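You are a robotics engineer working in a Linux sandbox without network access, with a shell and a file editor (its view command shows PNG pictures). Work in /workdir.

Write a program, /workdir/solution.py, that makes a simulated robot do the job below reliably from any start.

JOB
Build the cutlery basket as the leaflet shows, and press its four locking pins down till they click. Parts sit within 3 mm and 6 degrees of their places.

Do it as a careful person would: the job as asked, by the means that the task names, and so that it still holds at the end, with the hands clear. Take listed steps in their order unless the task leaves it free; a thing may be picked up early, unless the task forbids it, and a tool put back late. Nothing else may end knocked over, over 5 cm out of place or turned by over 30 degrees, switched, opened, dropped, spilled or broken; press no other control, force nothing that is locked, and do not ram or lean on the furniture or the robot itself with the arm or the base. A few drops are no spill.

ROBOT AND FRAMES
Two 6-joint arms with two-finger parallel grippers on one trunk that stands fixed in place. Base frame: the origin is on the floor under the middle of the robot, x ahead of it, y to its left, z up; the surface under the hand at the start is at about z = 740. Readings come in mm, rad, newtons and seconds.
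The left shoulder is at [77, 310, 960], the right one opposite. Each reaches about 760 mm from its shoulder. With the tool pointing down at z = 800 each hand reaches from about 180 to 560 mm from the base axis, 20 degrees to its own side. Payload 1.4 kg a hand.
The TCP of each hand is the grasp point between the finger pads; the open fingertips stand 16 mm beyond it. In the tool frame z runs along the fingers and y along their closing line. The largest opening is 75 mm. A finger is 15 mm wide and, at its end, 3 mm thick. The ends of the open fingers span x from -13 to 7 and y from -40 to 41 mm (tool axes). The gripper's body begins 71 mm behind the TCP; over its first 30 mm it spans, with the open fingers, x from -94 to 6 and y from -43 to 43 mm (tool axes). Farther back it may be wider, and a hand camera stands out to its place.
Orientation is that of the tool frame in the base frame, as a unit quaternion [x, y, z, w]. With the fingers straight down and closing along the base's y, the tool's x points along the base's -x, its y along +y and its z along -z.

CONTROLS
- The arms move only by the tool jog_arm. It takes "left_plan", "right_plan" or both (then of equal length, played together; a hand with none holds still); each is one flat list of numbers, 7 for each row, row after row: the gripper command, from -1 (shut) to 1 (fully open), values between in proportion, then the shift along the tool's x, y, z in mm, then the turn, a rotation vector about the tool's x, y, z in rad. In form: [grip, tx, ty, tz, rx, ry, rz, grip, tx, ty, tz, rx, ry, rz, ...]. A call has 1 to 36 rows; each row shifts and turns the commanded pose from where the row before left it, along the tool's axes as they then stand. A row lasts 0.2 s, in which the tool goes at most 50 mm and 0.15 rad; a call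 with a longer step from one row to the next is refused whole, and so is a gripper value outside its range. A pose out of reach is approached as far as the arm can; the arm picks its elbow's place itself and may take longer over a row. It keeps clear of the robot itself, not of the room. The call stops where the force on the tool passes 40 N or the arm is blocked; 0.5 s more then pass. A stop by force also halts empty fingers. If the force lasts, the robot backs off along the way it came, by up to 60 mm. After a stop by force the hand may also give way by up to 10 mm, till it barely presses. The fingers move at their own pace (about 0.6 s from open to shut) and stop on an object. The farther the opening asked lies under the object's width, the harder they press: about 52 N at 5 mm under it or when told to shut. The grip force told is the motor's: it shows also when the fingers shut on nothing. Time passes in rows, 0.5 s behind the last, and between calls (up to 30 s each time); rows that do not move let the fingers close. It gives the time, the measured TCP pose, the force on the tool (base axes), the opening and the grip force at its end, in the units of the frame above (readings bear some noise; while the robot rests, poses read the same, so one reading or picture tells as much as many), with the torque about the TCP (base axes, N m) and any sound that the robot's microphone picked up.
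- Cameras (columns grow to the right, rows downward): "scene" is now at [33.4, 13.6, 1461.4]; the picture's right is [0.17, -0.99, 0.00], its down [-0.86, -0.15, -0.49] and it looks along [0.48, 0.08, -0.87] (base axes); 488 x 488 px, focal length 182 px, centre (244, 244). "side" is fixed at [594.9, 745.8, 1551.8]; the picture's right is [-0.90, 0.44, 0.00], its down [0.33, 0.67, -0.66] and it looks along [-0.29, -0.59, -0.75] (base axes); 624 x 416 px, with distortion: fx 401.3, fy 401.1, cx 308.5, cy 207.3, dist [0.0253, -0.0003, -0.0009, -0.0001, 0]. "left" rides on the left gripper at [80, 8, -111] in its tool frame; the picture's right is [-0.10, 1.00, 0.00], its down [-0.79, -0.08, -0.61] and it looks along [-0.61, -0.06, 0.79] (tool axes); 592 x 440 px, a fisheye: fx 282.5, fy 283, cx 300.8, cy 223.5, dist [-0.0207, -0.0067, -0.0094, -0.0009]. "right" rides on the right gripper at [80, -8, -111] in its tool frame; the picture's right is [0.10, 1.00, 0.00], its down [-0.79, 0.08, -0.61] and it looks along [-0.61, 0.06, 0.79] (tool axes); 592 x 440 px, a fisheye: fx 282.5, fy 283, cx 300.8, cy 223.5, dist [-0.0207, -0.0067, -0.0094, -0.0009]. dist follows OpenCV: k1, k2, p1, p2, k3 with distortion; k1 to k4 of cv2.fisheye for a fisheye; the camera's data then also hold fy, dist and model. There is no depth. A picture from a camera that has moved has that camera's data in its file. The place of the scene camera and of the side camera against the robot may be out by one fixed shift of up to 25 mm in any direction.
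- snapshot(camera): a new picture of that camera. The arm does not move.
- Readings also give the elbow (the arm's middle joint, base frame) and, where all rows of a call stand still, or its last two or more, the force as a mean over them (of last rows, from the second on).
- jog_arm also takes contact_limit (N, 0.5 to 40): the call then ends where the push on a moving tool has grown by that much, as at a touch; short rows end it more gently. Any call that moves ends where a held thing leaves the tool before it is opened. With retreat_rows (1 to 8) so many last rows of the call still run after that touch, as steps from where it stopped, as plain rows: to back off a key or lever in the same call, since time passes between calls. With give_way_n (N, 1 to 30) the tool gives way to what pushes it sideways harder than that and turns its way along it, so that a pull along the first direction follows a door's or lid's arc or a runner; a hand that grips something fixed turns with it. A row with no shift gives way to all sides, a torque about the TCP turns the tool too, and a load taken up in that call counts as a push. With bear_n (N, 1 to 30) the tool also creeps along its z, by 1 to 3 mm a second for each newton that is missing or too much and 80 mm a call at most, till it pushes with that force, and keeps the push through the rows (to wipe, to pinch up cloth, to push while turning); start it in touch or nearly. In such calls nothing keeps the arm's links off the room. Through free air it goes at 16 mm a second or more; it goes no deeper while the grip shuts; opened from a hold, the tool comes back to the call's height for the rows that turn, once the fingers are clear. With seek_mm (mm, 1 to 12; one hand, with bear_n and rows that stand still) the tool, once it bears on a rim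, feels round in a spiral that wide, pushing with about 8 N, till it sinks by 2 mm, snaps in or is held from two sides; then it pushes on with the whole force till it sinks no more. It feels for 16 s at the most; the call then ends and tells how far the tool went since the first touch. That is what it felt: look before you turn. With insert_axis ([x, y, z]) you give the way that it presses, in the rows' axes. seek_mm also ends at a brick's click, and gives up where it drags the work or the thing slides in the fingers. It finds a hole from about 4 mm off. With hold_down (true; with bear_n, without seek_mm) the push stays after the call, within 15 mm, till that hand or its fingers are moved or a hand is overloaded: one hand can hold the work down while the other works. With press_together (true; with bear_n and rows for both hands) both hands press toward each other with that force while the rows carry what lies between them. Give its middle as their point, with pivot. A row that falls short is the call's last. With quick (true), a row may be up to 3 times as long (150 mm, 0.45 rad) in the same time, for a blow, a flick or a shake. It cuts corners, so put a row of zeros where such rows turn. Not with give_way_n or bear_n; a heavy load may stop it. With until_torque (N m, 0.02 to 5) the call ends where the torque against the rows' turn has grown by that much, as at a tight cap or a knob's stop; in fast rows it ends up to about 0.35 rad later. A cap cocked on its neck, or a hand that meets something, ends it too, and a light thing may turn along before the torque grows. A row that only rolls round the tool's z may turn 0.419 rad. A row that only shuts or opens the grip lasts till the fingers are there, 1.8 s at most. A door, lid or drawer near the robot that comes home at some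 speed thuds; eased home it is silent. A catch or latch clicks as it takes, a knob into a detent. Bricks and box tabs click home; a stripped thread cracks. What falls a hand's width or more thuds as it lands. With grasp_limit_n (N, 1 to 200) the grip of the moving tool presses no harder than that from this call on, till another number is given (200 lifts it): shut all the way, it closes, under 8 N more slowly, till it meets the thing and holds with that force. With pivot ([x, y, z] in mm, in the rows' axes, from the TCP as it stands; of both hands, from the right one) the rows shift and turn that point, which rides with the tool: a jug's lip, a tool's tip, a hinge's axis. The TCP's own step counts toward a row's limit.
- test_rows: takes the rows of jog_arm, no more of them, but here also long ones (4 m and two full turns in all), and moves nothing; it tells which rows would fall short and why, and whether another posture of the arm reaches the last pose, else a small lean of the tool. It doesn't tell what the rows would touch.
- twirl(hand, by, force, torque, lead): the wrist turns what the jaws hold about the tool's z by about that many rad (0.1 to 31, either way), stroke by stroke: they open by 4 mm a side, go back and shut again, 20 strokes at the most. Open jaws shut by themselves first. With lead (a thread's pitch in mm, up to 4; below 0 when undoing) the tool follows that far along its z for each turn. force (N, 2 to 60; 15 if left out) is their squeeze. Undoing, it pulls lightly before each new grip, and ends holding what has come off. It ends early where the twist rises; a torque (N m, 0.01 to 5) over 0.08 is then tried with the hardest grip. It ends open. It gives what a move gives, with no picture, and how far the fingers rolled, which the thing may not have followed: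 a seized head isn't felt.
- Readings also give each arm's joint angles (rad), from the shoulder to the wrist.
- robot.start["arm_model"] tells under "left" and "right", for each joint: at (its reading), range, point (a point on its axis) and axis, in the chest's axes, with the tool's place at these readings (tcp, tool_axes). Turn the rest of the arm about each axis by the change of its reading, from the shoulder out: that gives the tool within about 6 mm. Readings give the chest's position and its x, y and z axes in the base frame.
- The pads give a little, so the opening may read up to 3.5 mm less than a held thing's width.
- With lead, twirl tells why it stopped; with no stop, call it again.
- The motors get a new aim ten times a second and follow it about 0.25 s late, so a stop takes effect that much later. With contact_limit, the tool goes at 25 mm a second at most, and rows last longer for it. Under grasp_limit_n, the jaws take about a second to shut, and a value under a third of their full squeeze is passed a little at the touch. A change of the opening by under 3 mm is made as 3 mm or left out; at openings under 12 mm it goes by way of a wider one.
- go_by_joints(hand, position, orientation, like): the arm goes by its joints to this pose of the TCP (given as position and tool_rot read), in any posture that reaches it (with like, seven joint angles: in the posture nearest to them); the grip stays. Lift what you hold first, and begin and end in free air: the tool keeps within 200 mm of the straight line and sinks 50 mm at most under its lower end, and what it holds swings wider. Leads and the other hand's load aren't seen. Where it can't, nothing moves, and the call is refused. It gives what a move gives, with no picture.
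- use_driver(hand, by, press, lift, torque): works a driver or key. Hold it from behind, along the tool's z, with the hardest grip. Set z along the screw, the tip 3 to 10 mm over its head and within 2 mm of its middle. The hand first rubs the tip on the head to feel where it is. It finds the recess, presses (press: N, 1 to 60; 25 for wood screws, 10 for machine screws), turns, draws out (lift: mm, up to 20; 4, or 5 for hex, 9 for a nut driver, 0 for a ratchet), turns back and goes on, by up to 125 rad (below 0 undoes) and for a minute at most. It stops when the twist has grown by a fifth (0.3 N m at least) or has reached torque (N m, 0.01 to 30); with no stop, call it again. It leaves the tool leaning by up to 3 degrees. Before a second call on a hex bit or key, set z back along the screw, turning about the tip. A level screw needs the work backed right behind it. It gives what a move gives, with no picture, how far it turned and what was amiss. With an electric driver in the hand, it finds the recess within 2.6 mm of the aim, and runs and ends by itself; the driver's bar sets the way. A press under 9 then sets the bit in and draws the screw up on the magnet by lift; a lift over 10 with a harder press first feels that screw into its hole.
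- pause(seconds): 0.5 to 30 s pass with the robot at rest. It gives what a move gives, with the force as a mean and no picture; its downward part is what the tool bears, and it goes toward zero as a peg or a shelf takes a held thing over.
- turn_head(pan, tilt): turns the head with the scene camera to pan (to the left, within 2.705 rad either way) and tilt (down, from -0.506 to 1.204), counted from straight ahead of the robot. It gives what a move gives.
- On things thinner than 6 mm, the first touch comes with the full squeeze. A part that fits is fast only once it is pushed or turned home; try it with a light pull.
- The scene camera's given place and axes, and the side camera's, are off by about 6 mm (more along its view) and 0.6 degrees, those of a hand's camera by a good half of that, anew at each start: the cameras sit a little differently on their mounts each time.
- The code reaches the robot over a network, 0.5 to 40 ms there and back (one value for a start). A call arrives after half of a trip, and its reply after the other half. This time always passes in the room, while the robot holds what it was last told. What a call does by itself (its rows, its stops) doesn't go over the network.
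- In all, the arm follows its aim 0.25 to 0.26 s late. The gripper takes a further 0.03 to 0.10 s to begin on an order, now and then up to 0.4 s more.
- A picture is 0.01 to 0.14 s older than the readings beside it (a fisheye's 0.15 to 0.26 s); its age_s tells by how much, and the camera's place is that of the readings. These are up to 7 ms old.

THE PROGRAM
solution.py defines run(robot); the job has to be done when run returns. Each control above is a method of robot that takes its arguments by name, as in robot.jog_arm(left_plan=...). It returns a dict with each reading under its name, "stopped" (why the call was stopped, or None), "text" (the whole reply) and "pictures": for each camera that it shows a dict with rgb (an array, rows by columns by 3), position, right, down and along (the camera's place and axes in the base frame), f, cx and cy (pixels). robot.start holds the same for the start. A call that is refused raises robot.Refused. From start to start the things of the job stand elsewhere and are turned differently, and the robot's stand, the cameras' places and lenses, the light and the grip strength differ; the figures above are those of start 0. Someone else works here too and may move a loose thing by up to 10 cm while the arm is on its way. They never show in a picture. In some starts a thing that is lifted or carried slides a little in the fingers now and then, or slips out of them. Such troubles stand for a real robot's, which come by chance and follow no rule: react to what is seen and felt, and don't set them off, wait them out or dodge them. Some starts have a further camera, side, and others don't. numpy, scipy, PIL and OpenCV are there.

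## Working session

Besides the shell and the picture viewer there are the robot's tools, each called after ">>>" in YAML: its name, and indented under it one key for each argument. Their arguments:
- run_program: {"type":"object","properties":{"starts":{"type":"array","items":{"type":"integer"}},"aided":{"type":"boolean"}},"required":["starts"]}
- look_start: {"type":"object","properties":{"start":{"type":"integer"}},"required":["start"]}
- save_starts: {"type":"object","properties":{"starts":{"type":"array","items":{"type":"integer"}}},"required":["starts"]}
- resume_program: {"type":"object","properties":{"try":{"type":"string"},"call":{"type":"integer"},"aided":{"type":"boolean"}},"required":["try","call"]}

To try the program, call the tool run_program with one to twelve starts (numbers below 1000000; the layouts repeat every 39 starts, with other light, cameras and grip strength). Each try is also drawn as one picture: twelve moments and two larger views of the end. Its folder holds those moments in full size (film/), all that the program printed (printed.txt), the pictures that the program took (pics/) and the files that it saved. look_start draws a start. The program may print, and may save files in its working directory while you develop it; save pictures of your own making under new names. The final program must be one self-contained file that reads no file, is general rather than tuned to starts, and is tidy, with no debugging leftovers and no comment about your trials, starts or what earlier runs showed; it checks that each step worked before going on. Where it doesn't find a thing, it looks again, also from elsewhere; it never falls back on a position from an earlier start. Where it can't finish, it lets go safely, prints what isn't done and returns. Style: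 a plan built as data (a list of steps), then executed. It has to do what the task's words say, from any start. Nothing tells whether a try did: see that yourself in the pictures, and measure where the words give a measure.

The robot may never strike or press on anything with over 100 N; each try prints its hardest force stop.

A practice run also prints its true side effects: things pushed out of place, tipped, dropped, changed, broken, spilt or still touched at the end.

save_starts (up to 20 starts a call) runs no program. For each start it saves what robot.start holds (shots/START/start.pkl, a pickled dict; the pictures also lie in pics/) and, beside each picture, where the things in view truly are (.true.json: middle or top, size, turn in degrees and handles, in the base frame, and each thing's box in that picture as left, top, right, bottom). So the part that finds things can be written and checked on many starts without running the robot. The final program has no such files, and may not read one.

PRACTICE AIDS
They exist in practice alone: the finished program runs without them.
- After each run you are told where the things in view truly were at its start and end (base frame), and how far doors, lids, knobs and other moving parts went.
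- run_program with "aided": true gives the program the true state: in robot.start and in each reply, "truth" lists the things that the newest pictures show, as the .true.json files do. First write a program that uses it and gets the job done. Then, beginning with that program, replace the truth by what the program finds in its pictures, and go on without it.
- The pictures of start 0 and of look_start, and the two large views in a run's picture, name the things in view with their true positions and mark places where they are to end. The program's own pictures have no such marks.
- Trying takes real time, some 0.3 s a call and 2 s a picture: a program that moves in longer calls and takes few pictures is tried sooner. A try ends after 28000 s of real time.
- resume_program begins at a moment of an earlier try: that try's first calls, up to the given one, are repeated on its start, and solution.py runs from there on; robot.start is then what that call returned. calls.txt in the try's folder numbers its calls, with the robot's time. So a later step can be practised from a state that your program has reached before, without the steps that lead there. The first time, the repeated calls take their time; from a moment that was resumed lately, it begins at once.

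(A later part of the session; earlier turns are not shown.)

>>> run_program:
  starts: [48,9,5,21,25,27,29,31,33,35,76,51]
  aided: true

```text
start 48: the program ran to its end; ended at 1035 s after 509 calls; force stops 0; side effects: none; picture: runs/020_start48/film.png
truly, at the start (base frame, mm): cutlery basket middle [601.0, -28.0, 775.0], turned -96.0 degrees; long divider middle [520.0, 241.0, 782.0], turned -3.0 degrees; long divider middle [518.0, 196.0, 782.0], turned -3.0 degrees; short divider middle [527.0, 376.0, 782.0], turned -3.0 degrees; short divider middle [525.0, 331.0, 782.0], turned -3.0 degrees; short divider middle [523.0, 286.0, 782.0], turned -3.0 degrees; top rail middle [535.0, -340.0, 751.0], turned 0.0 degrees; corner post middle [409.0, -365.0, 772.0], turned 141.0 degrees; corner post middle [456.0, -261.0, 765.0], turned 171.0 degrees; corner post middle [418.0, -244.0, 769.0], turned 173.0 degrees; corner post middle [736.0, -224.0, 766.0], turned 34.0 degrees; locking pin middle [460.0, -369.0, 797.0], turned -90.0 degrees; locking pin middle [510.0, -369.0, 797.0], turned -90.0 degrees; locking pin middle [560.0, -369.0, 797.0], turned -90.0 degrees; locking pin middle [611.0, -367.0, 797.0], turned -90.0 degrees; divider tray middle [523.0, 286.0, 752.0], turned -93.0 degrees
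truly, at the end (base frame, mm): cutlery basket middle [453.0, -30.0, 775.0], turned -90.0 degrees; long divider middle [485.0, -30.0, 783.0], turned -90.0 degrees; long divider middle [419.0, -29.0, 783.0], turned -90.0 degrees; short divider middle [453.0, -96.0, 783.0], turned 0.0 degrees; short divider middle [453.0, -29.0, 783.0], turned 0.0 degrees; short divider middle [453.0, 38.0, 783.0], turned 0.0 degrees; top rail middle [535.0, -340.0, 751.0], turned 0.0 degrees; corner post middle [543.0, -156.0, 832.0], turned -82.0 degrees; corner post middle [361.0, 96.0, 832.0], turned -23.0 degrees; corner post middle [545.0, 97.0, 832.0], turned 123.0 degrees; corner post middle [737.0, -224.0, 766.0], turned 34.0 degrees; locking pin middle [461.0, -369.0, 797.0], turned -90.0 degrees; locking pin middle [510.0, -369.0, 797.0], turned -90.0 degrees; locking pin middle [560.0, -369.0, 797.0], turned -90.0 degrees; locking pin middle [611.0, -367.0, 797.0], turned -90.0 degrees; rail tray middle [535.0, -340.0, 762.0], turned -90.0 degrees
Setback: the right arm was stopped in row 7 (right hand): the arm was blocked; the commanded pose is now the measured one
Setback: no hand can take a post to its seat
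Setback: no hand can take a post to its seat
Setback: no hand can take a post to its seat
Setback: no hand can take a post to its seat
Setback: no hand can take a post to its seat
Setback: no hand can take a post to its seat
Setback: no hand can take a post to its seat
Not done: fit post 4 of 4; fit rail 1 of 1; fit pin 1 of 4; fit pin 2 of 4; fit pin 3 of 4; fit pin 4 of 4; press pin 1 of 4 till it clicks; press pin 2 of 4 till it clicks; press pin 3 of 4 till it clicks; press pin 4 of 4 till it clicks; check the basket; take the hands away
1035.4 182 1817

start 9: the program ran to its end; ended at 1253 s after 567 calls; force stops 0; side effects: none; picture: runs/020_start9/film.png
truly, at the start (base frame, mm): cutlery basket middle [601.0, -28.0, 775.0], turned -96.0 degrees; long divider middle [520.0, 241.0, 782.0], turned -3.0 degrees; long divider middle [518.0, 196.0, 782.0], turned -3.0 degrees; short divider middle [527.0, 376.0, 782.0], turned -3.0 degrees; short divider middle [525.0, 331.0, 782.0], turned -3.0 degrees; short divider middle [523.0, 286.0, 782.0], turned -3.0 degrees; top rail middle [535.0, -340.0, 751.0], turned 0.0 degrees; corner post middle [409.0, -365.0, 772.0], turned 141.0 degrees; corner post middle [456.0, -261.0, 765.0], turned 171.0 degrees; corner post middle [418.0, -244.0, 769.0], turned 173.0 degrees; corner post middle [736.0, -224.0, 766.0], turned 34.0 degrees; locking pin middle [460.0, -369.0, 797.0], turned -90.0 degrees; locking pin middle [510.0, -369.0, 797.0], turned -90.0 degrees; locking pin middle [560.0, -369.0, 797.0], turned -90.0 degrees; locking pin middle [611.0, -367.0, 797.0], turned -90.0 degrees; divider tray middle [523.0, 286.0, 752.0], turned -93.0 degrees
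truly, at the end (base frame, mm): cutlery basket middle [454.0, -14.0, 775.0], turned -90.0 degrees; long divider middle [486.0, -14.0, 783.0], turned -90.0 degrees; long divider middle [420.0, -13.0, 783.0], turned -90.0 degrees; short divider middle [453.0, -80.0, 783.0], turned 0.0 degrees; short divider middle [453.0, -13.0, 783.0], turned 0.0 degrees; short divider middle [453.0, 54.0, 783.0], turned 0.0 degrees; top rail middle [535.0, -340.0, 751.0], turned 0.0 degrees; corner post middle [544.0, -140.0, 832.0], turned -83.0 degrees; corner post middle [546.0, 113.0, 832.0], turned 36.0 degrees; corner post middle [363.0, 112.0, 832.0], turned 127.0 degrees; corner post middle [737.0, -224.0, 766.0], turned 34.0 degrees; locking pin middle [461.0, -369.0, 797.0], turned -90.0 degrees; locking pin middle [511.0, -369.0, 797.0], turned -90.0 degrees; locking pin middle [560.0, -369.0, 797.0], turned -90.0 degrees; locking pin middle [612.0, -367.0, 797.0], turned -90.0 degrees; rail tray middle [535.0, -340.0, 762.0], turned -90.0 degrees
Setback: no hand can take a post to its seat
Setback: no hand can take a post to its seat
Setback: no hand can take a post to its seat
Setback: no hand can take a post to its seat
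Setback: no hand can take a post to its seat
Setback: no hand can take a post to its seat
Setback: no hand can take a post to its seat
Not done: fit post 4 of 4; fit rail 1 of 1; fit pin 1 of 4; fit pin 2 of 4; fit pin 3 of 4; fit pin 4 of 4; press pin 1 of 4 till it clicks; press pin 2 of 4 till it clicks; press pin 3 of 4 till it clicks; press pin 4 of 4 till it clicks; check the basket; take the hands away
Setback: row 8 steps farther than a row can; nothing moved
1252.6 214 2104

start 5: the program ran to its end; ended at 793 s after 417 calls; force stops 0; side effects: none; picture: runs/020_start5/film.png
truly, at the start (base frame, mm): cutlery basket middle [358.0, 14.0, 775.0], turned -171.0 degrees; long divider middle [351.0, 277.0, 782.0], turned 8.0 degrees; long divider middle [358.0, 233.0, 782.0], turned 8.0 degrees; short divider middle [332.0, 411.0, 782.0], turned 8.0 degrees; short divider middle [339.0, 367.0, 782.0], turned 8.0 degrees; short divider middle [345.0, 322.0, 782.0], turned 8.0 degrees; top rail middle [335.0, -290.0, 751.0], turned 0.0 degrees; corner post middle [260.0, -263.0, 784.0], turned -90.0 degrees; corner post middle [361.0, -124.0, 751.0], turned -47.0 degrees; corner post middle [307.0, -367.0, 764.0], turned 45.0 degrees; corner post middle [491.0, -145.0, 775.0], turned 111.0 degrees; locking pin middle [261.0, -319.0, 797.0], turned -90.0 degrees; locking pin middle [310.0, -319.0, 797.0], turned -90.0 degrees; locking pin middle [360.0, -319.0, 797.0], turned -90.0 degrees; locking pin middle [411.0, -317.0, 797.0], turned -90.0 degrees; divider tray middle [345.0, 322.0, 752.0], turned -82.0 degrees
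truly, at the end (base frame, mm): cutlery basket middle [357.0, 18.0, 775.0], turned -172.0 degrees; long divider middle [362.0, -15.0, 783.0], turned 8.0 degrees; long divider middle [352.0, 50.0, 783.0], turned 8.0 degrees; short divider middle [423.0, 27.0, 783.0], turned -82.0 degrees; short divider middle [357.0, 17.0, 783.0], turned -82.0 degrees; short divider middle [412.0, 228.0, 762.0], turned -5.0 degrees; top rail middle [335.0, -290.0, 751.0], turned 0.0 degrees; corner post middle [260.0, -263.0, 784.0], turned -90.0 degrees; corner post middle [409.0, -264.0, 784.0], turned 23.0 degrees; corner post middle [361.0, -264.0, 784.0], turned 172.0 degrees; corner post middle [310.0, -263.0, 784.0], turned 144.0 degrees; locking pin middle [261.0, -319.0, 797.0], turned -90.0 degrees; locking pin middle [310.0, -319.0, 797.0], turned -90.0 degrees; locking pin middle [360.0, -319.0, 797.0], turned -90.0 degrees; locking pin middle [411.0, -319.0, 797.0], turned -88.0 degrees; rail tray middle [335.0, -290.0, 762.0], turned -90.0 degrees
Setback: the left arm can't reach the seat of the post
Setback: the left arm can't reach the seat of the post
Setback: the left arm can't reach the seat of the post
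Setback: the left arm was stopped in row 10 (left hand): the held thing left the tool; the commanded pose is now the measured one
Setback: the left arm can't reach the seat of the short divider
Setback: the left arm can't reach the seat of the short divider
Setback: the short divider isn't where it was
Setback: the short divider is lost
Setback: the short divider is lost
Setback: the short divider is lost
Setback: the short divider is lost
Setback: the short divider isn't where it was
Setback: the short divider isn't where it was
Not done: fit short divider 3 of 3; fit post 1 of 4; fit post 2 of 4; fit post 3 of 4; fit post 4 of 4; fit rail 1 of 1; fit pin 1 of 4; fit pin 2 of 4; fit pin 3 of 4; fit pin 4 of 4; press pin 1 of 4 till it clicks; press pin 2 of 4 till it clicks; press pin 3 of 4 till it clicks; press pin 4 of 4 till it clicks; check the basket; take the hands away
792.8 138 1279

start 21: the program ran to its end; ended at 1394 s after 800 calls; force stops 0; side effects: none; picture: runs/020_start21/film.png
truly, at the start (base frame, mm): cutlery basket middle [467.0, -112.0, 775.0], turned 169.0 degrees; long divider middle [452.0, 174.0, 782.0], turned 3.0 degrees; long divider middle [454.0, 130.0, 782.0], turned 3.0 degrees; short divider middle [445.0, 309.0, 782.0], turned 3.0 degrees; short divider middle [447.0, 264.0, 782.0], turned 3.0 degrees; short divider middle [450.0, 219.0, 782.0], turned 3.0 degrees; top rail middle [433.0, -447.0, 751.0], turned 1.0 degrees; corner post middle [358.0, -421.0, 784.0], turned -89.0 degrees; corner post middle [474.0, -298.0, 775.0], turned -176.0 degrees; corner post middle [458.0, -420.0, 784.0], turned -89.0 degrees; corner post middle [525.0, -296.0, 775.0], turned 19.0 degrees; locking pin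 middle [359.0, -476.0, 797.0], turned -89.0 degrees; locking pin middle [409.0, -476.0, 797.0], turned -89.0 degrees; locking pin middle [458.0, -476.0, 797.0], turned -89.0 degrees; locking pin middle [507.0, -473.0, 797.0], turned -89.0 degrees; rail tray middle [433.0, -447.0, 762.0], turned -89.0 degrees
truly, at the end (base frame, mm): cutlery basket middle [390.0, -37.0, 775.0], turned -179.0 degrees; long divider middle [390.0, -4.0, 783.0], turned 1.0 degrees; long divider middle [391.0, -70.0, 783.0], turned 1.0 degrees; short divider middle [457.0, -36.0, 783.0], turned -89.0 degrees; short divider middle [390.0, -37.0, 783.0], turned -89.0 degrees; short divider middle [323.0, -38.0, 783.0], turned -89.0 degrees; top rail middle [390.0, -38.0, 862.0], turned 1.0 degrees; corner post middle [263.0, 52.0, 832.0], turned -112.0 degrees; corner post middle [517.0, -127.0, 832.0], turned 158.0 degrees; corner post middle [515.0, 55.0, 832.0], turned -38.0 degrees; corner post middle [265.0, -129.0, 832.0], turned 113.0 degrees; locking pin middle [263.0, 52.0, 877.0], turned -1.0 degrees; locking pin middle [264.0, -129.0, 885.0], turned -91.0 degrees; locking pin middle [516.0, 56.0, 858.0], turned -39.0 degrees; locking pin middle [517.0, -127.0, 835.0], turned -45.0 degrees; rail tray middle [433.0, -447.0, 762.0], turned -89.0 degrees
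Setback: the right arm was stopped in row 11 (right hand): the held thing left the tool; the commanded pose is now the measured one
Setback: a pin hasn't clicked
Setback: the pin isn't where it was
Setback: a pin hasn't clicked
Setback: the pin isn't where it was
Setback: the pin isn't where it was
Setback: the left arm was stopped in row 6 (left hand): the arm was blocked (hand on something outside); the commanded pose is now the measured one
Setback: the pin isn't where it was
Not done: press pin 2 of 4 till it clicks; press pin 3 of 4 till it clicks; press pin 4 of 4 till it clicks; check the basket; take the hands away
1393.9 275 2643

start 25: the program ran to its end; ended at 1198 s after 666 calls; force stops 0; side effects: none; picture: runs/020_start25/film.png
truly, at the start (base frame, mm): cutlery basket middle [464.0, -55.0, 775.0], turned 18.0 degrees; long divider middle [468.0, 213.0, 782.0], turned -1.0 degrees; long divider middle [468.0, 168.0, 782.0], turned -1.0 degrees; short divider middle [469.0, 348.0, 782.0], turned -1.0 degrees; short divider middle [469.0, 303.0, 782.0], turned -1.0 degrees; short divider middle [469.0, 258.0, 782.0], turned -1.0 degrees; top rail middle [473.0, -402.0, 751.0], turned 4.0 degrees; corner post middle [397.0, -380.0, 784.0], turned -86.0 degrees; corner post middle [447.0, -377.0, 784.0], turned -86.0 degrees; corner post middle [560.0, -225.0, 751.0], turned 12.0 degrees; corner post middle [442.0, -234.0, 751.0], turned -152.0 degrees; locking pin middle [401.0, -436.0, 797.0], turned -86.0 degrees; locking pin middle [451.0, -432.0, 797.0], turned -86.0 degrees; locking pin middle [500.0, -429.0, 797.0], turned -86.0 degrees; locking pin middle [552.0, -424.0, 797.0], turned -86.0 degrees; divider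 tray middle [469.0, 258.0, 752.0], turned -91.0 degrees
truly, at the end (base frame, mm): cutlery basket middle [396.0, -40.0, 775.0], turned 90.0 degrees; long divider middle [429.0, -40.0, 783.0], turned -90.0 degrees; long divider middle [362.0, -40.0, 783.0], turned -90.0 degrees; short divider middle [396.0, -107.0, 783.0], turned 0.0 degrees; short divider middle [395.0, 27.0, 783.0], turned 0.0 degrees; short divider middle [395.0, -40.0, 783.0], turned 0.0 degrees; top rail middle [396.0, -40.0, 862.0], turned 90.0 degrees; corner post middle [488.0, -166.0, 832.0], turned -141.0 degrees; corner post middle [487.0, 86.0, 832.0], turned -22.0 degrees; corner post middle [305.0, -167.0, 832.0], turned 113.0 degrees; corner post middle [305.0, 86.0, 832.0], turned 35.0 degrees; locking pin middle [487.0, -166.0, 835.0], turned -46.0 degrees; locking pin middle [305.0, 86.0, 835.0], turned 0.0 degrees; locking pin middle [305.0, -166.0, 837.0], turned -30.0 degrees; locking pin middle [487.0, 86.0, 835.0], turned -30.0 degrees; rail tray middle [474.0, -402.0, 762.0], turned -86.0 degrees
Setback: the fingers don't get round the post
Setback: the basket isn't where it was
The basket is built and its four pins are locked.
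1197.8 231 2236

start 27: the program ran to its end; ended at 1165 s after 676 calls; force stops 0; side effects: none; picture: runs/020_start27/film.png
truly, at the start (base frame, mm): cutlery basket middle [462.0, 34.0, 775.0], turned 7.0 degrees; long divider middle [495.0, 318.0, 782.0], turned -1.0 degrees; long divider middle [495.0, 273.0, 782.0], turned -1.0 degrees; short divider middle [496.0, 453.0, 782.0], turned -1.0 degrees; short divider middle [496.0, 408.0, 782.0], turned -1.0 degrees; short divider middle [495.0, 363.0, 782.0], turned -1.0 degrees; top rail middle [491.0, -293.0, 751.0], turned 10.0 degrees; corner post middle [412.0, -281.0, 784.0], turned -80.0 degrees; corner post middle [426.0, -156.0, 775.0], turned -19.0 degrees; corner post middle [510.0, -262.0, 784.0], turned -80.0 degrees; corner post middle [560.0, -253.0, 784.0], turned -80.0 degrees; locking pin middle [423.0, -335.0, 797.0], turned -80.0 degrees; locking pin middle [472.0, -326.0, 797.0], turned -80.0 degrees; locking pin middle [521.0, -317.0, 797.0], turned -80.0 degrees; locking pin middle [571.0, -306.0, 797.0], turned -80.0 degrees; divider tray middle [495.0, 363.0, 752.0], turned -91.0 degrees
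truly, at the end (base frame, mm): cutlery basket middle [409.0, 22.0, 775.0], turned -90.0 degrees; long divider middle [376.0, 22.0, 783.0], turned -90.0 degrees; long divider middle [442.0, 22.0, 783.0], turned -90.0 degrees; short divider middle [409.0, 23.0, 783.0], turned 0.0 degrees; short divider middle [408.0, -45.0, 783.0], turned 0.0 degrees; short divider middle [408.0, 89.0, 783.0], turned 0.0 degrees; top rail middle [409.0, 22.0, 862.0], turned 90.0 degrees; corner post middle [318.0, -104.0, 832.0], turned -68.0 degrees; corner post middle [500.0, -104.0, 832.0], turned 18.0 degrees; corner post middle [500.0, 148.0, 832.0], turned 10.0 degrees; corner post middle [318.0, 148.0, 832.0], turned -29.0 degrees; locking pin middle [318.0, -104.0, 835.0], turned -45.0 degrees; locking pin middle [500.0, -104.0, 836.0], turned -45.0 degrees; locking pin middle [500.0, 148.0, 835.0], turned -29.0 degrees; locking pin middle [318.0, 148.0, 836.0], turned -14.0 degrees; divider tray middle [495.0, 363.0, 752.0], turned -91.0 degrees
Setback: the right arm was stopped in row 7 (right hand): the arm was blocked; the commanded pose is now the measured one
Setback: the pin isn't where it was
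The basket is built and its four pins are locked.
1165.0 236 2180

start 29: the program ran to its end; ended at 1290 s after 723 calls; force stops 0; side effects: none; picture: runs/020_start29/film.png
truly, at the start (base frame, mm): cutlery basket middle [391.0, 108.0, 775.0], turned 173.0 degrees; long divider middle [358.0, 344.0, 782.0], turned -1.0 degrees; long divider middle [357.0, 299.0, 782.0], turned -1.0 degrees; short divider middle [360.0, 479.0, 782.0], turned -1.0 degrees; short divider middle [360.0, 434.0, 782.0], turned -1.0 degrees; short divider middle [359.0, 389.0, 782.0], turned -1.0 degrees; top rail middle [321.0, -292.0, 751.0], turned 0.0 degrees; corner post middle [246.0, -265.0, 784.0], turned -90.0 degrees; corner post middle [422.0, -119.0, 751.0], turned 158.0 degrees; corner post middle [457.0, -159.0, 786.0], turned -66.0 degrees; corner post middle [528.0, -275.0, 751.0], turned -93.0 degrees; locking pin middle [247.0, -320.0, 797.0], turned -90.0 degrees; locking pin middle [297.0, -321.0, 797.0], turned -90.0 degrees; locking pin middle [346.0, -321.0, 797.0], turned -90.0 degrees; locking pin middle [398.0, -319.0, 797.0], turned -90.0 degrees; rail tray middle [321.0, -292.0, 762.0], turned -90.0 degrees
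truly, at the end (base frame, mm): cutlery basket middle [365.0, 33.0, 775.0], turned 180.0 degrees; long divider middle [366.0, 67.0, 783.0], turned 0.0 degrees; long divider middle [365.0, 0.0, 783.0], turned 0.0 degrees; short divider middle [432.0, 33.0, 783.0], turned -90.0 degrees; short divider middle [365.0, 34.0, 783.0], turned -90.0 degrees; short divider middle [298.0, 34.0, 783.0], turned -90.0 degrees; top rail middle [366.0, 33.0, 862.0], turned 0.0 degrees; corner post middle [239.0, -57.0, 832.0], turned -143.0 degrees; corner post middle [491.0, -59.0, 832.0], turned -52.0 degrees; corner post middle [492.0, 123.0, 832.0], turned -6.0 degrees; corner post middle [241.0, 125.0, 832.0], turned 112.0 degrees; locking pin middle [239.0, -57.0, 835.0], turned -45.0 degrees; locking pin middle [240.0, 125.0, 835.0], turned 29.0 degrees; locking pin middle [491.0, -59.0, 835.0], turned -89.0 degrees; locking pin middle [492.0, 123.0, 835.0], turned -60.0 degrees; divider tray middle [359.0, 389.0, 752.0], turned -91.0 degrees
Setback: the pin isn't where it was
Setback: the pin isn't where it was
The basket is built and its four pins are locked.
1290.3 250 2454

start 31: the program ran to its end; ended at 505 s after 247 calls; force stops 0; side effects: none; picture: runs/020_start31/film.png
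truly, at the start (base frame, mm): cutlery basket middle [357.0, -19.0, 775.0], turned 91.0 degrees; long divider middle [392.0, 267.0, 782.0], turned -7.0 degrees; long divider middle [387.0, 222.0, 782.0], turned -7.0 degrees; short divider middle [408.0, 401.0, 782.0], turned -7.0 degrees; short divider middle [403.0, 356.0, 782.0], turned -7.0 degrees; short divider middle [397.0, 312.0, 782.0], turned -7.0 degrees; top rail middle [388.0, -344.0, 751.0], turned 1.0 degrees; corner post middle [313.0, -319.0, 784.0], turned -89.0 degrees; corner post middle [363.0, -318.0, 784.0], turned -89.0 degrees; corner post middle [367.0, -266.0, 765.0], turned -129.0 degrees; corner post middle [584.0, -359.0, 751.0], turned 37.0 degrees; locking pin middle [314.0, -374.0, 797.0], turned -89.0 degrees; locking pin middle [364.0, -373.0, 797.0], turned -89.0 degrees; locking pin middle [414.0, -373.0, 797.0], turned -89.0 degrees; locking pin middle [465.0, -370.0, 797.0], turned -89.0 degrees; rail tray middle [388.0, -344.0, 762.0], turned -89.0 degrees
truly, at the end (base frame, mm): cutlery basket middle [357.0, -19.0, 775.0], turned 91.0 degrees; long divider middle [324.0, -20.0, 783.0], turned -89.0 degrees; long divider middle [390.0, -18.0, 783.0], turned -89.0 degrees; short divider middle [422.0, 139.0, 776.0], turned -2.0 degrees; short divider middle [357.0, -19.0, 783.0], turned 1.0 degrees; short divider middle [358.0, -86.0, 783.0], turned 1.0 degrees; top rail middle [388.0, -344.0, 751.0], turned 1.0 degrees; corner post middle [313.0, -319.0, 784.0], turned -89.0 degrees; corner post middle [363.0, -318.0, 784.0], turned -89.0 degrees; corner post middle [414.0, -319.0, 784.0], turned 69.0 degrees; corner post middle [464.0, -317.0, 784.0], turned 133.0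 degrees; locking pin middle [314.0, -374.0, 797.0], turned -89.0 degrees; locking pin middle [364.0, -374.0, 797.0], turned -89.0 degrees; locking pin middle [414.0, -373.0, 797.0], turned -89.0 degrees; locking pin middle [465.0, -370.0, 797.0], turned -89.0 degrees; divider tray middle [397.0, 312.0, 752.0], turned -97.0 degrees
Setback: the left arm was stopped in row 14 (left hand): the held thing left the tool; the commanded pose is now the measured one
IndexError('list index out of range')
504.7 91 917

start 33: the program ran to its end; ended at 1125 s after 641 calls; force stops 0; side effects: none; picture: runs/020_start33/film.png
truly, at the start (base frame, mm): cutlery basket middle [395.0, -1.0, 775.0], turned -87.0 degrees; long divider middle [382.0, 308.0, 782.0], turned -7.0 degrees; long divider middle [377.0, 263.0, 782.0], turned -7.0 degrees; short divider middle [398.0, 442.0, 782.0], turned -7.0 degrees; short divider middle [393.0, 397.0, 782.0], turned -7.0 degrees; short divider middle [387.0, 352.0, 782.0], turned -7.0 degrees; top rail middle [383.0, -327.0, 751.0], turned -10.0 degrees; corner post middle [313.0, -287.0, 784.0], turned -100.0 degrees; corner post middle [362.0, -296.0, 784.0], turned -100.0 degrees; corner post middle [412.0, -304.0, 784.0], turned -100.0 degrees; corner post middle [572.0, -310.0, 775.0], turned 77.0 degrees; locking pin middle [306.0, -339.0, 797.0], turned -100.0 degrees; locking pin middle [353.0, -348.0, 797.0], turned -100.0 degrees; locking pin middle [402.0, -359.0, 797.0], turned -100.0 degrees; locking pin middle [453.0, -366.0, 797.0], turned -100.0 degrees; rail tray middle [383.0, -327.0, 762.0], turned -100.0 degrees
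truly, at the end (base frame, mm): cutlery basket middle [334.0, -13.0, 775.0], turned -90.0 degrees; long divider middle [301.0, -13.0, 783.0], turned -90.0 degrees; long divider middle [367.0, -13.0, 783.0], turned -90.0 degrees; short divider middle [334.0, -80.0, 783.0], turned 0.0 degrees; short divider middle [335.0, -13.0, 783.0], turned 0.0 degrees; short divider middle [335.0, 54.0, 783.0], turned 0.0 degrees; top rail middle [334.0, -14.0, 862.0], turned 90.0 degrees; corner post middle [244.0, 113.0, 832.0], turned -132.0 degrees; corner post middle [243.0, -139.0, 832.0], turned -92.0 degrees; corner post middle [426.0, 112.0, 832.0], turned -53.0 degrees; corner post middle [425.0, -140.0, 832.0], turned 121.0 degrees; locking pin middle [244.0, 113.0, 835.0], turned -30.0 degrees; locking pin middle [243.0, -139.0, 835.0], turned -45.0 degrees; locking pin middle [426.0, 112.0, 835.0], turned -46.0 degrees; locking pin middle [425.0, -140.0, 835.0], turned -61.0 degrees; rail tray middle [383.0, -327.0, 762.0], turned -100.0 degrees
The basket is built and its four pins are locked.
1125.4 226 2099

start 35: the program ran to its end; ended at 1145 s after 644 calls; force stops 0; side effects: none; picture: runs/020_start35/film.png
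truly, at the start (base frame, mm): cutlery basket middle [572.0, -105.0, 775.0], turned 87.0 degrees; long divider middle [490.0, 169.0, 782.0], turned 1.0 degrees; long divider middle [491.0, 124.0, 782.0], turned 1.0 degrees; short divider middle [488.0, 304.0, 782.0], turned 1.0 degrees; short divider middle [489.0, 259.0, 782.0], turned 1.0 degrees; short divider middle [490.0, 214.0, 782.0], turned 1.0 degrees; top rail middle [470.0, -430.0, 751.0], turned -3.0 degrees; corner post middle [396.0, -399.0, 784.0], turned -93.0 degrees; corner post middle [446.0, -402.0, 784.0], turned -93.0 degrees; corner post middle [496.0, -404.0, 784.0], turned -93.0 degrees; corner post middle [655.0, -415.0, 775.0], turned -80.0 degrees; locking pin middle [393.0, -453.0, 797.0], turned -92.0 degrees; locking pin middle [443.0, -454.0, 797.0], turned -93.0 degrees; locking pin middle [493.0, -458.0, 797.0], turned -93.0 degrees; locking pin middle [545.0, -460.0, 797.0], turned -93.0 degrees; divider tray middle [490.0, 214.0, 752.0], turned -89.0 degrees
truly, at the end (base frame, mm): cutlery basket middle [394.0, -74.0, 775.0], turned 90.0 degrees; long divider middle [427.0, -73.0, 783.0], turned -90.0 degrees; long divider middle [361.0, -74.0, 783.0], turned -90.0 degrees; short divider middle [394.0, -73.0, 783.0], turned 0.0 degrees; short divider middle [395.0, -140.0, 783.0], turned 0.0 degrees; short divider middle [394.0, -6.0, 783.0], turned 0.0 degrees; top rail middle [395.0, -74.0, 862.0], turned 90.0 degrees; corner post middle [486.0, -199.0, 832.0], turned -151.0 degrees; corner post middle [303.0, 52.0, 832.0], turned -90.0 degrees; corner post middle [304.0, -200.0, 832.0], turned -85.0 degrees; corner post middle [485.0, 53.0, 832.0], turned -22.0 degrees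; locking pin middle [304.0, -200.0, 835.0], turned -44.0 degrees; locking pin middle [486.0, -199.0, 835.0], turned -60.0 degrees; locking pin middle [303.0, 52.0, 835.0], turned -15.0 degrees; locking pin middle [485.0, 53.0, 836.0], turned -29.0 degrees; rail tray middle [469.0, -430.0, 762.0], turned -93.0 degrees
The basket is built and its four pins are locked.
1144.8 226 2083

start 76: the program ran to its end; ended at 1644 s after 849 calls; force stops 0; side effects: none; picture: runs/020_start76/film.png
truly, at the start (base frame, mm): cutlery basket middle [498.0, -62.0, 775.0], turned -82.0 degrees; long divider middle [484.0, 214.0, 782.0], turned -6.0 degrees; long divider middle [480.0, 169.0, 782.0], turned -6.0 degrees; short divider middle [498.0, 348.0, 782.0], turned -6.0 degrees; short divider middle [493.0, 303.0, 782.0], turned -6.0 degrees; short divider middle [489.0, 259.0, 782.0], turned -6.0 degrees; top rail middle [485.0, -390.0, 751.0], turned 0.0 degrees; corner post middle [410.0, -363.0, 784.0], turned -90.0 degrees; corner post middle [393.0, -330.0, 759.0], turned 87.0 degrees; corner post middle [660.0, -248.0, 775.0], turned -148.0 degrees; corner post middle [556.0, -233.0, 751.0], turned -61.0 degrees; locking pin middle [410.0, -419.0, 797.0], turned -90.0 degrees; locking pin middle [460.0, -419.0, 797.0], turned -90.0 degrees; locking pin middle [510.0, -419.0, 797.0], turned -90.0 degrees; locking pin middle [561.0, -417.0, 797.0], turned -90.0 degrees; rail tray middle [485.0, -390.0, 762.0], turned -90.0 degrees
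truly, at the end (base frame, mm): cutlery basket middle [406.0, -27.0, 775.0], turned -89.0 degrees; long divider middle [439.0, -26.0, 783.0], turned -89.0 degrees; long divider middle [373.0, -27.0, 783.0], turned -89.0 degrees; short divider middle [405.0, 40.0, 783.0], turned 1.0 degrees; short divider middle [406.0, -27.0, 783.0], turned 1.0 degrees; short divider middle [408.0, -94.0, 783.0], turned 1.0 degrees; top rail middle [406.0, -28.0, 862.0], turned 91.0 degrees; corner post middle [500.0, -151.0, 832.0], turned -66.0 degrees; corner post middle [495.0, 100.0, 832.0], turned -120.0 degrees; corner post middle [312.0, 97.0, 832.0], turned -158.0 degrees; corner post middle [318.0, -155.0, 832.0], turned 24.0 degrees; locking pin middle [312.0, 97.0, 836.0], turned -1.0 degrees; locking pin middle [499.0, -151.0, 835.0], turned -60.0 degrees; locking pin middle [494.0, 101.0, 869.0], turned -24.0 degrees; locking pin middle [317.0, -155.0, 835.0], turned -45.0 degrees; rail tray middle [487.0, -389.0, 762.0], turned -90.0 degrees
Setback: the fingers don't get round the post
Setback: the fingers don't get round the post
Setback: a pin hasn't clicked
Setback: the right arm was stopped in row 3 (right hand): the arm was blocked (hand on something outside); the commanded pose is now the measured one
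Setback: the pin isn't where it was
Setback: the pin isn't where it was
Setback: the pin isn't where it was
Setback: the pin isn't where it was
Setback: a pin is out of its seat
Setback: a pin is out of its seat
Setback: a pin is out of its seat
Setback: a pin is out of its seat
Setback: a pin is out of its seat
Setback: a pin is out of its seat
Setback: a pin is out of its seat
Not done: check the basket; take the hands away
1643.8 276 2834

start 51: the program ran to its end; ended at 887 s after 501 calls; force stops 1, the hardest at 40 N; side effects: none; picture: runs/020_start51/film.png
truly, at the start (base frame, mm): cutlery basket middle [407.0, 78.0, 775.0], turned -87.0 degrees; long divider middle [377.0, 353.0, 782.0], turned -1.0 degrees; long divider middle [376.0, 308.0, 782.0], turned -1.0 degrees; short divider middle [380.0, 488.0, 782.0], turned -1.0 degrees; short divider middle [379.0, 443.0, 782.0], turned -1.0 degrees; short divider middle [378.0, 398.0, 782.0], turned -1.0 degrees; top rail middle [381.0, -238.0, 751.0], turned -1.0 degrees; corner post middle [306.0, -209.0, 784.0], turned -91.0 degrees; corner post middle [356.0, -210.0, 784.0], turned -91.0 degrees; corner post middle [582.0, -308.0, 751.0], turned -126.0 degrees; corner post middle [586.0, -110.0, 763.0], turned -77.0 degrees; locking pin middle [306.0, -265.0, 797.0], turned -91.0 degrees; locking pin middle [355.0, -266.0, 797.0], turned -91.0 degrees; locking pin middle [405.0, -267.0, 797.0], turned -91.0 degrees; locking pin middle [457.0, -266.0, 797.0], turned -91.0 degrees; rail tray middle [381.0, -238.0, 762.0], turned -91.0 degrees
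truly, at the end (base frame, mm): cutlery basket middle [345.0, 67.0, 775.0], turned -89.0 degrees; long divider middle [301.0, 82.0, 782.0], turned -95.0 degrees; long divider middle [398.0, 41.0, 786.0], turned -89.0 degrees; short divider middle [380.0, 488.0, 782.0], turned -1.0 degrees; short divider middle [379.0, 443.0, 782.0], turned -1.0 degrees; short divider middle [378.0, 398.0, 782.0], turned -1.0 degrees; top rail middle [381.0, -238.0, 751.0], turned -1.0 degrees; corner post middle [306.0, -209.0, 784.0], turned -91.0 degrees; corner post middle [356.0, -210.0, 784.0], turned -91.0 degrees; corner post middle [455.0, -213.0, 784.0], turned 21.0 degrees; corner post middle [407.0, -211.0, 784.0], turned -83.0 degrees; locking pin middle [307.0, -265.0, 797.0], turned -91.0 degrees; locking pin middle [355.0, -266.0, 797.0], turned -91.0 degrees; locking pin middle [405.0, -267.0, 797.0], turned -91.0 degrees; locking pin middle [457.0, -266.0, 797.0], turned -91.0 degrees; divider tray middle [378.0, 398.0, 752.0], turned -91.0 degrees
Setback: the left arm can't reach its goal
Setback: the left arm was stopped in row 20 (left hand): the held thing left the tool; the commanded pose is now the measured one
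Setback: the long divider is lost
Setback: the long divider won't go in
Setback: the left arm was stopped in row 1 (left hand): the force on the tool passed its limit at 40 N (the readings are from after the stop); the commanded pose is now the measured one
Setback: the long divider won't go in
Setback: the long divider isn't where it was
Setback: the long divider is lost
Not done: fit long divider 2 of 2; fit short divider 1 of 3; fit short divider 2 of 3; fit short divider 3 of 3; fit post 1 of 4; fit post 2 of 4; fit post 3 of 4; fit post 4 of 4; fit rail 1 of 1; fit pin 1 of 4; fit pin 2 of 4; fit pin 3 of 4; fit pin 4 of 4; press pin 1 of 4 till it clicks; press pin 2 of 4 till it clicks; press pin 3 of 4 till it clicks; press pin 4 of 4 till it clicks; check the basket; take the hands away
887.4 204 1706
```

```bash
cd /workdir; ls runs | tail -20; wc -l src/*; cat dev/seg.sh; cat dev/log.py
```

```text
019_start17
019_start22
019_start26
019_start3
019_start37
019_start5
019_start8
019_start9
020_start21
020_start25
020_start27
020_start29
020_start31
020_start33
020_start35
020_start48
020_start5
020_start51
020_start76
020_start9
   199 src/a_base.py
   274 src/b_models.py
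   205 src/c_view.py
   312 src/d_world.py
   292 src/e_find.py
   145 src/f_arm.py
   112 src/g_plan.py
   186 src/h_grips.py
   337 src/i_work.py
   359 src/j_job.py
  2421 total
#!/bin/bash
# seg.sh dir t0 t1 [filter]
awk -F'[][|]' -v a=$2 -v b=$3 '$2>=a && $2<=b' /workdir/runs/$1/log.txt | grep -v "${4:- grip }" | sed -E 's/ sd \[[^]]*\]//; s/ (ba|ra|lo|sh|le|raT|diT|po|pi):[0-9]+\/[0-9.]+!?(\([0-9.]+\))?//g; s/\|[0-9]+\]/]/; s/ +/ /g; s/\[ /[/g; s/ \]/]/g' | cut -c1-150


# ---- dev logging
import pickle,time,traceback,sys
np.set_printoptions(precision=1,suppress=True,linewidth=220)
_F=open('log.txt','w',buffering=1); _S={'t':0,'n':0,'call':0}
def log(*a): print(f"[{_S['t']:.0f}|{_S['call']}]",*a,file=_F)
def _draw(view,w,gamma=.7):
    im=(255*(np.clip(view.rgb[...,::-1],0,255)/255)**gamma).astype('u1').copy()
    for t in w.things:
        if t.fit is None or not t.fit.points or t.lost: continue
        px=view.outline(t.shape,t.pose,w.solids([t,view.hand]),view.free)[0]
        col=(0,255,0) if t.fit.used else (255,0,255)
        for p in px: im[int(p[1]+.5),int(p[0]+.5)]=col
    return im
def _wrap(cls,name,after=None,before=None):
    f=getattr(cls,name)
    def g(s,*a,**k):
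        if before: before(s,*a,**k)
        r=f(s,*a,**k)
        if after: after(s,r,*a,**k)
        return r
    setattr(cls,name,g)
class Spy:
    def __init__(s,r): s.r=r; s.start=r.start; s.Refused=r.Refused
    def __getattr__(s,n):
        def f(**k):
            _S['call']+=1
            r=getattr(s.r,n)(**k); _S['t']=r.get('t',_S['t']); _S['truth']=r.get('truth',_S.get('truth'))
            if n!='snapshot':
                for l in r['text'].split('\n'):
                    if l.strip() and not l.startswith(('t:','left_','right_','chest','head pan','left joints allow','right joints allow')) and (l not in _S.setdefault('seen',set()) or 'heard' in l or 'stop' in l):
                        _S['seen'].add(l); log('  TEXT',l[:200])
            else:
                for t in r.get('truth') or []:
                    o=_S.setdefault('tr',{}).setdefault(t['name'],[]); c=np.array(t['centre'])
                    if ('tray' in t['name'] or 'basket' in t['name']) and o and norm(o[-1]-c)>2.5: log('  TRUEMOVE',t['name'],o[-1],c)
                    if not o or norm(o[-1]-c)>2.5: o.append(c)
            return r
        return f
def _tag(t): return t.kind.split()[0][:2]+('T' if 'tray' in t.kind else '')
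def _look(s,v,arm):
    _S['n']+=1; cv2.imwrite(f"v{_S['n']:03d}.jpg",_draw(v,s.world),[1,88])
    log(f"  v{_S['n']} {arm.side[0]}",' '.join(f"{_tag(t)}{'*' if t.hand else ''}:{t.fit.points}/{t.fit.support:.2f}{'' if t.fit.used else '!'}"+(f"({norm(t.fit.step[:3]):.1f})" if t.fit.used and norm(t.fit.step[:3])>1 else '') for t in s.world.things if t.fit and (t is _S.get('thing') or t.fit.points>20 and (t.kind=='basket' or not t.fit.used or norm(t.fit.step[:3])>1.5))),_S.get('focus',str)())
_wrap(Worker,'look',_look)
def _run(A,r,goal,points,beyond=0):
    m=A.miss(raised(goal,-beyond),points); log('  run',beyond,m[0],m[-1] if len(m)>1 else '')
_wrap(Arm,'run_in',_run)
_wrap(Arm,'push',lambda A,r,f,p,**k: log('  push',f,apply(A.tool(),p),'F',np.array(A.reply[A.side+'_contact_force'])))
_wrap(Arm,'grip',lambda A,r,g: log('  grip',g,round(A.opening,1)))
def _true(s,t):
    tr=_S.get('truth') or []; ref=s.basket if norm(t.place-s.basket.place)<230 and t is not s.basket else s.rail_tray
    b=[x for x in tr if x['name'].endswith(ref.kind)]; c=[x for x in tr if x['name'].endswith(t.kind)]
    if not b or not c: return ''
    mid={'post':0,'pin':49,'rail':7,'basket':35}.get(t.kind,38); est=apply(t.pose,mid*Z)-apply(ref.pose,(35 if ref is s.basket else 22)*Z)
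    c=min(c,key=lambda x:norm(np.array(x['centre'])-b[0]['centre']-est))
    return f"t-e {np.array(c['centre'])-b[0]['centre']-est} tilt {c['tilt']}"
def _take(s,e):
    T=e.thing.pose@e.turn@e.grip; log('TAKE',e.thing.kind,e.arm.side,f'cost {e.cost:.1f} at',e.thing.place,'tool z',T[:3,2].round(2).tolist(),'phi',round(np.degrees(np.arctan2(-e.grip[0,2],-e.grip[2,2]))),'grip',e.grip[:3,3],e.gap,'q',e.arm.joints_for(T)[0])
    _S['thing']=e.thing; _S['focus']=lambda:_true(s,e.thing)
_wrap(Worker,'take',None,_take)
def _focus(s,t,seat):
    def focus():
        p=seat.misfit(t)
        return f"rel {p[0]}{p[-1] if len(p)>1 else ''} sd {s.world.doubt(t,seat.base,HANDLING[t.kind].points)} {('in '+str(t.own_pose[:3,3])) if t.hand else ''} {_true(s,t)}" if abs(p[:,:2]).max()<30 else ''
    _S['thing']=t; _S['focus']=focus
def _fit(s,arm,t,seat,gap):
    log('FIT',t.kind,'seat',seat.pose[:3,3],seat.base and seat.base.kind); _focus(s,t,seat)
_wrap(Worker,'fit_in',None,_fit)
def _press(s,t,seat,end,f):
    log('PRESS',t.kind,t.place,round(seat.misfit(t)[end,2],1)); _focus(s,t,seat)
_wrap(Worker,'press_stance',lambda s,r,*a: log('  stance',r[0].side,r[1][:3,2].round(2).tolist(),r[2]))
_wrap(Worker,'press',None,_press)
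_wrap(Job,'find_again',lambda s,r,t: log('FOUND',t.kind,t.place),lambda s,t: log('SEEK',t.kind,t.place))
_wrap(Job,'search',lambda s,r,k,*a: log('POSTS',[(p.place.round().tolist(),round(np.degrees(np.arccos(abs(p.pose[2,2]))))) for p in s.world.of(k)]))
def _logged(name,show):
    f=globals()[name]
    def g(*a,**k):
        r=f(*a,**k); show(r,*a); return r
    globals()[name]=g
for _k,_n in (('post','find_posts'),('pin','find_pins')):
    _logged(_n,lambda r,*a: log('  loose',[(round(float(x),2),p[:3,3].round().tolist()) for x,p in r[:5]])); FINDERS[_k]=globals()[_n]
_logged('sweep',lambda r,w,v,t,seat,reach: log('  sweep',t.kind,reach,r,t.place,round(w.backing(v,[t]),2)))
_wrap(World,'reconsider',lambda w,r,v,t,*a: log('  RECON',t.kind,t.place-_S['was']) if norm(t.place-_S['was'])>2 else 0,lambda w,v,t,*a: _S.update(was=t.place.copy()))
_logged('discover',lambda r,w,v,t: log('  discover',t.kind,r,t.place))
_try=try_shape
def try_shape(views,shape,guess,sig,others):
    r=_try(views,shape,guess,sig,others)
    if sys._getframe(1).f_code.co_name=='count_posts': log('  rack',round(r[0],2),r[1][:3,3]-guess[:3,3])
    return r
_print=print
def print(*a,**k):
    if not k: log('PRINT',*a)
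    _print(*a,**k)
_run_plan=run
def run(robot):
    t0=time.time()
    try: _run_plan(Spy(robot))
    except Exception as e:
        log(traceback.format_exc()); print(repr(e))
    print(_S['t'],_S['n'],round(time.time()-t0))
class _Pk(pickle.Pickler):
    def persistent_id(s,o):
        if isinstance(o,type) and globals().get(o.__name__) is o: return 'c:'+o.__name__
        if type(o) in (Spy,View): return 'n:'
        if type(o) is dict and 'pictures' in o: return 'n:'
        if type(o) is Shape:
            for k,v in SHAPES.items():
                if o is v: return 's:'+k
def _dump(s):
    try:
        _S['dumps']=_S.get('dumps',0)+1; _Pk(open(f"job{_S['call']}.pkl",'wb')).dump(s)
    except Exception as e: log('nodump',repr(e))
_wrap(Job,'recover',None,_dump)
```

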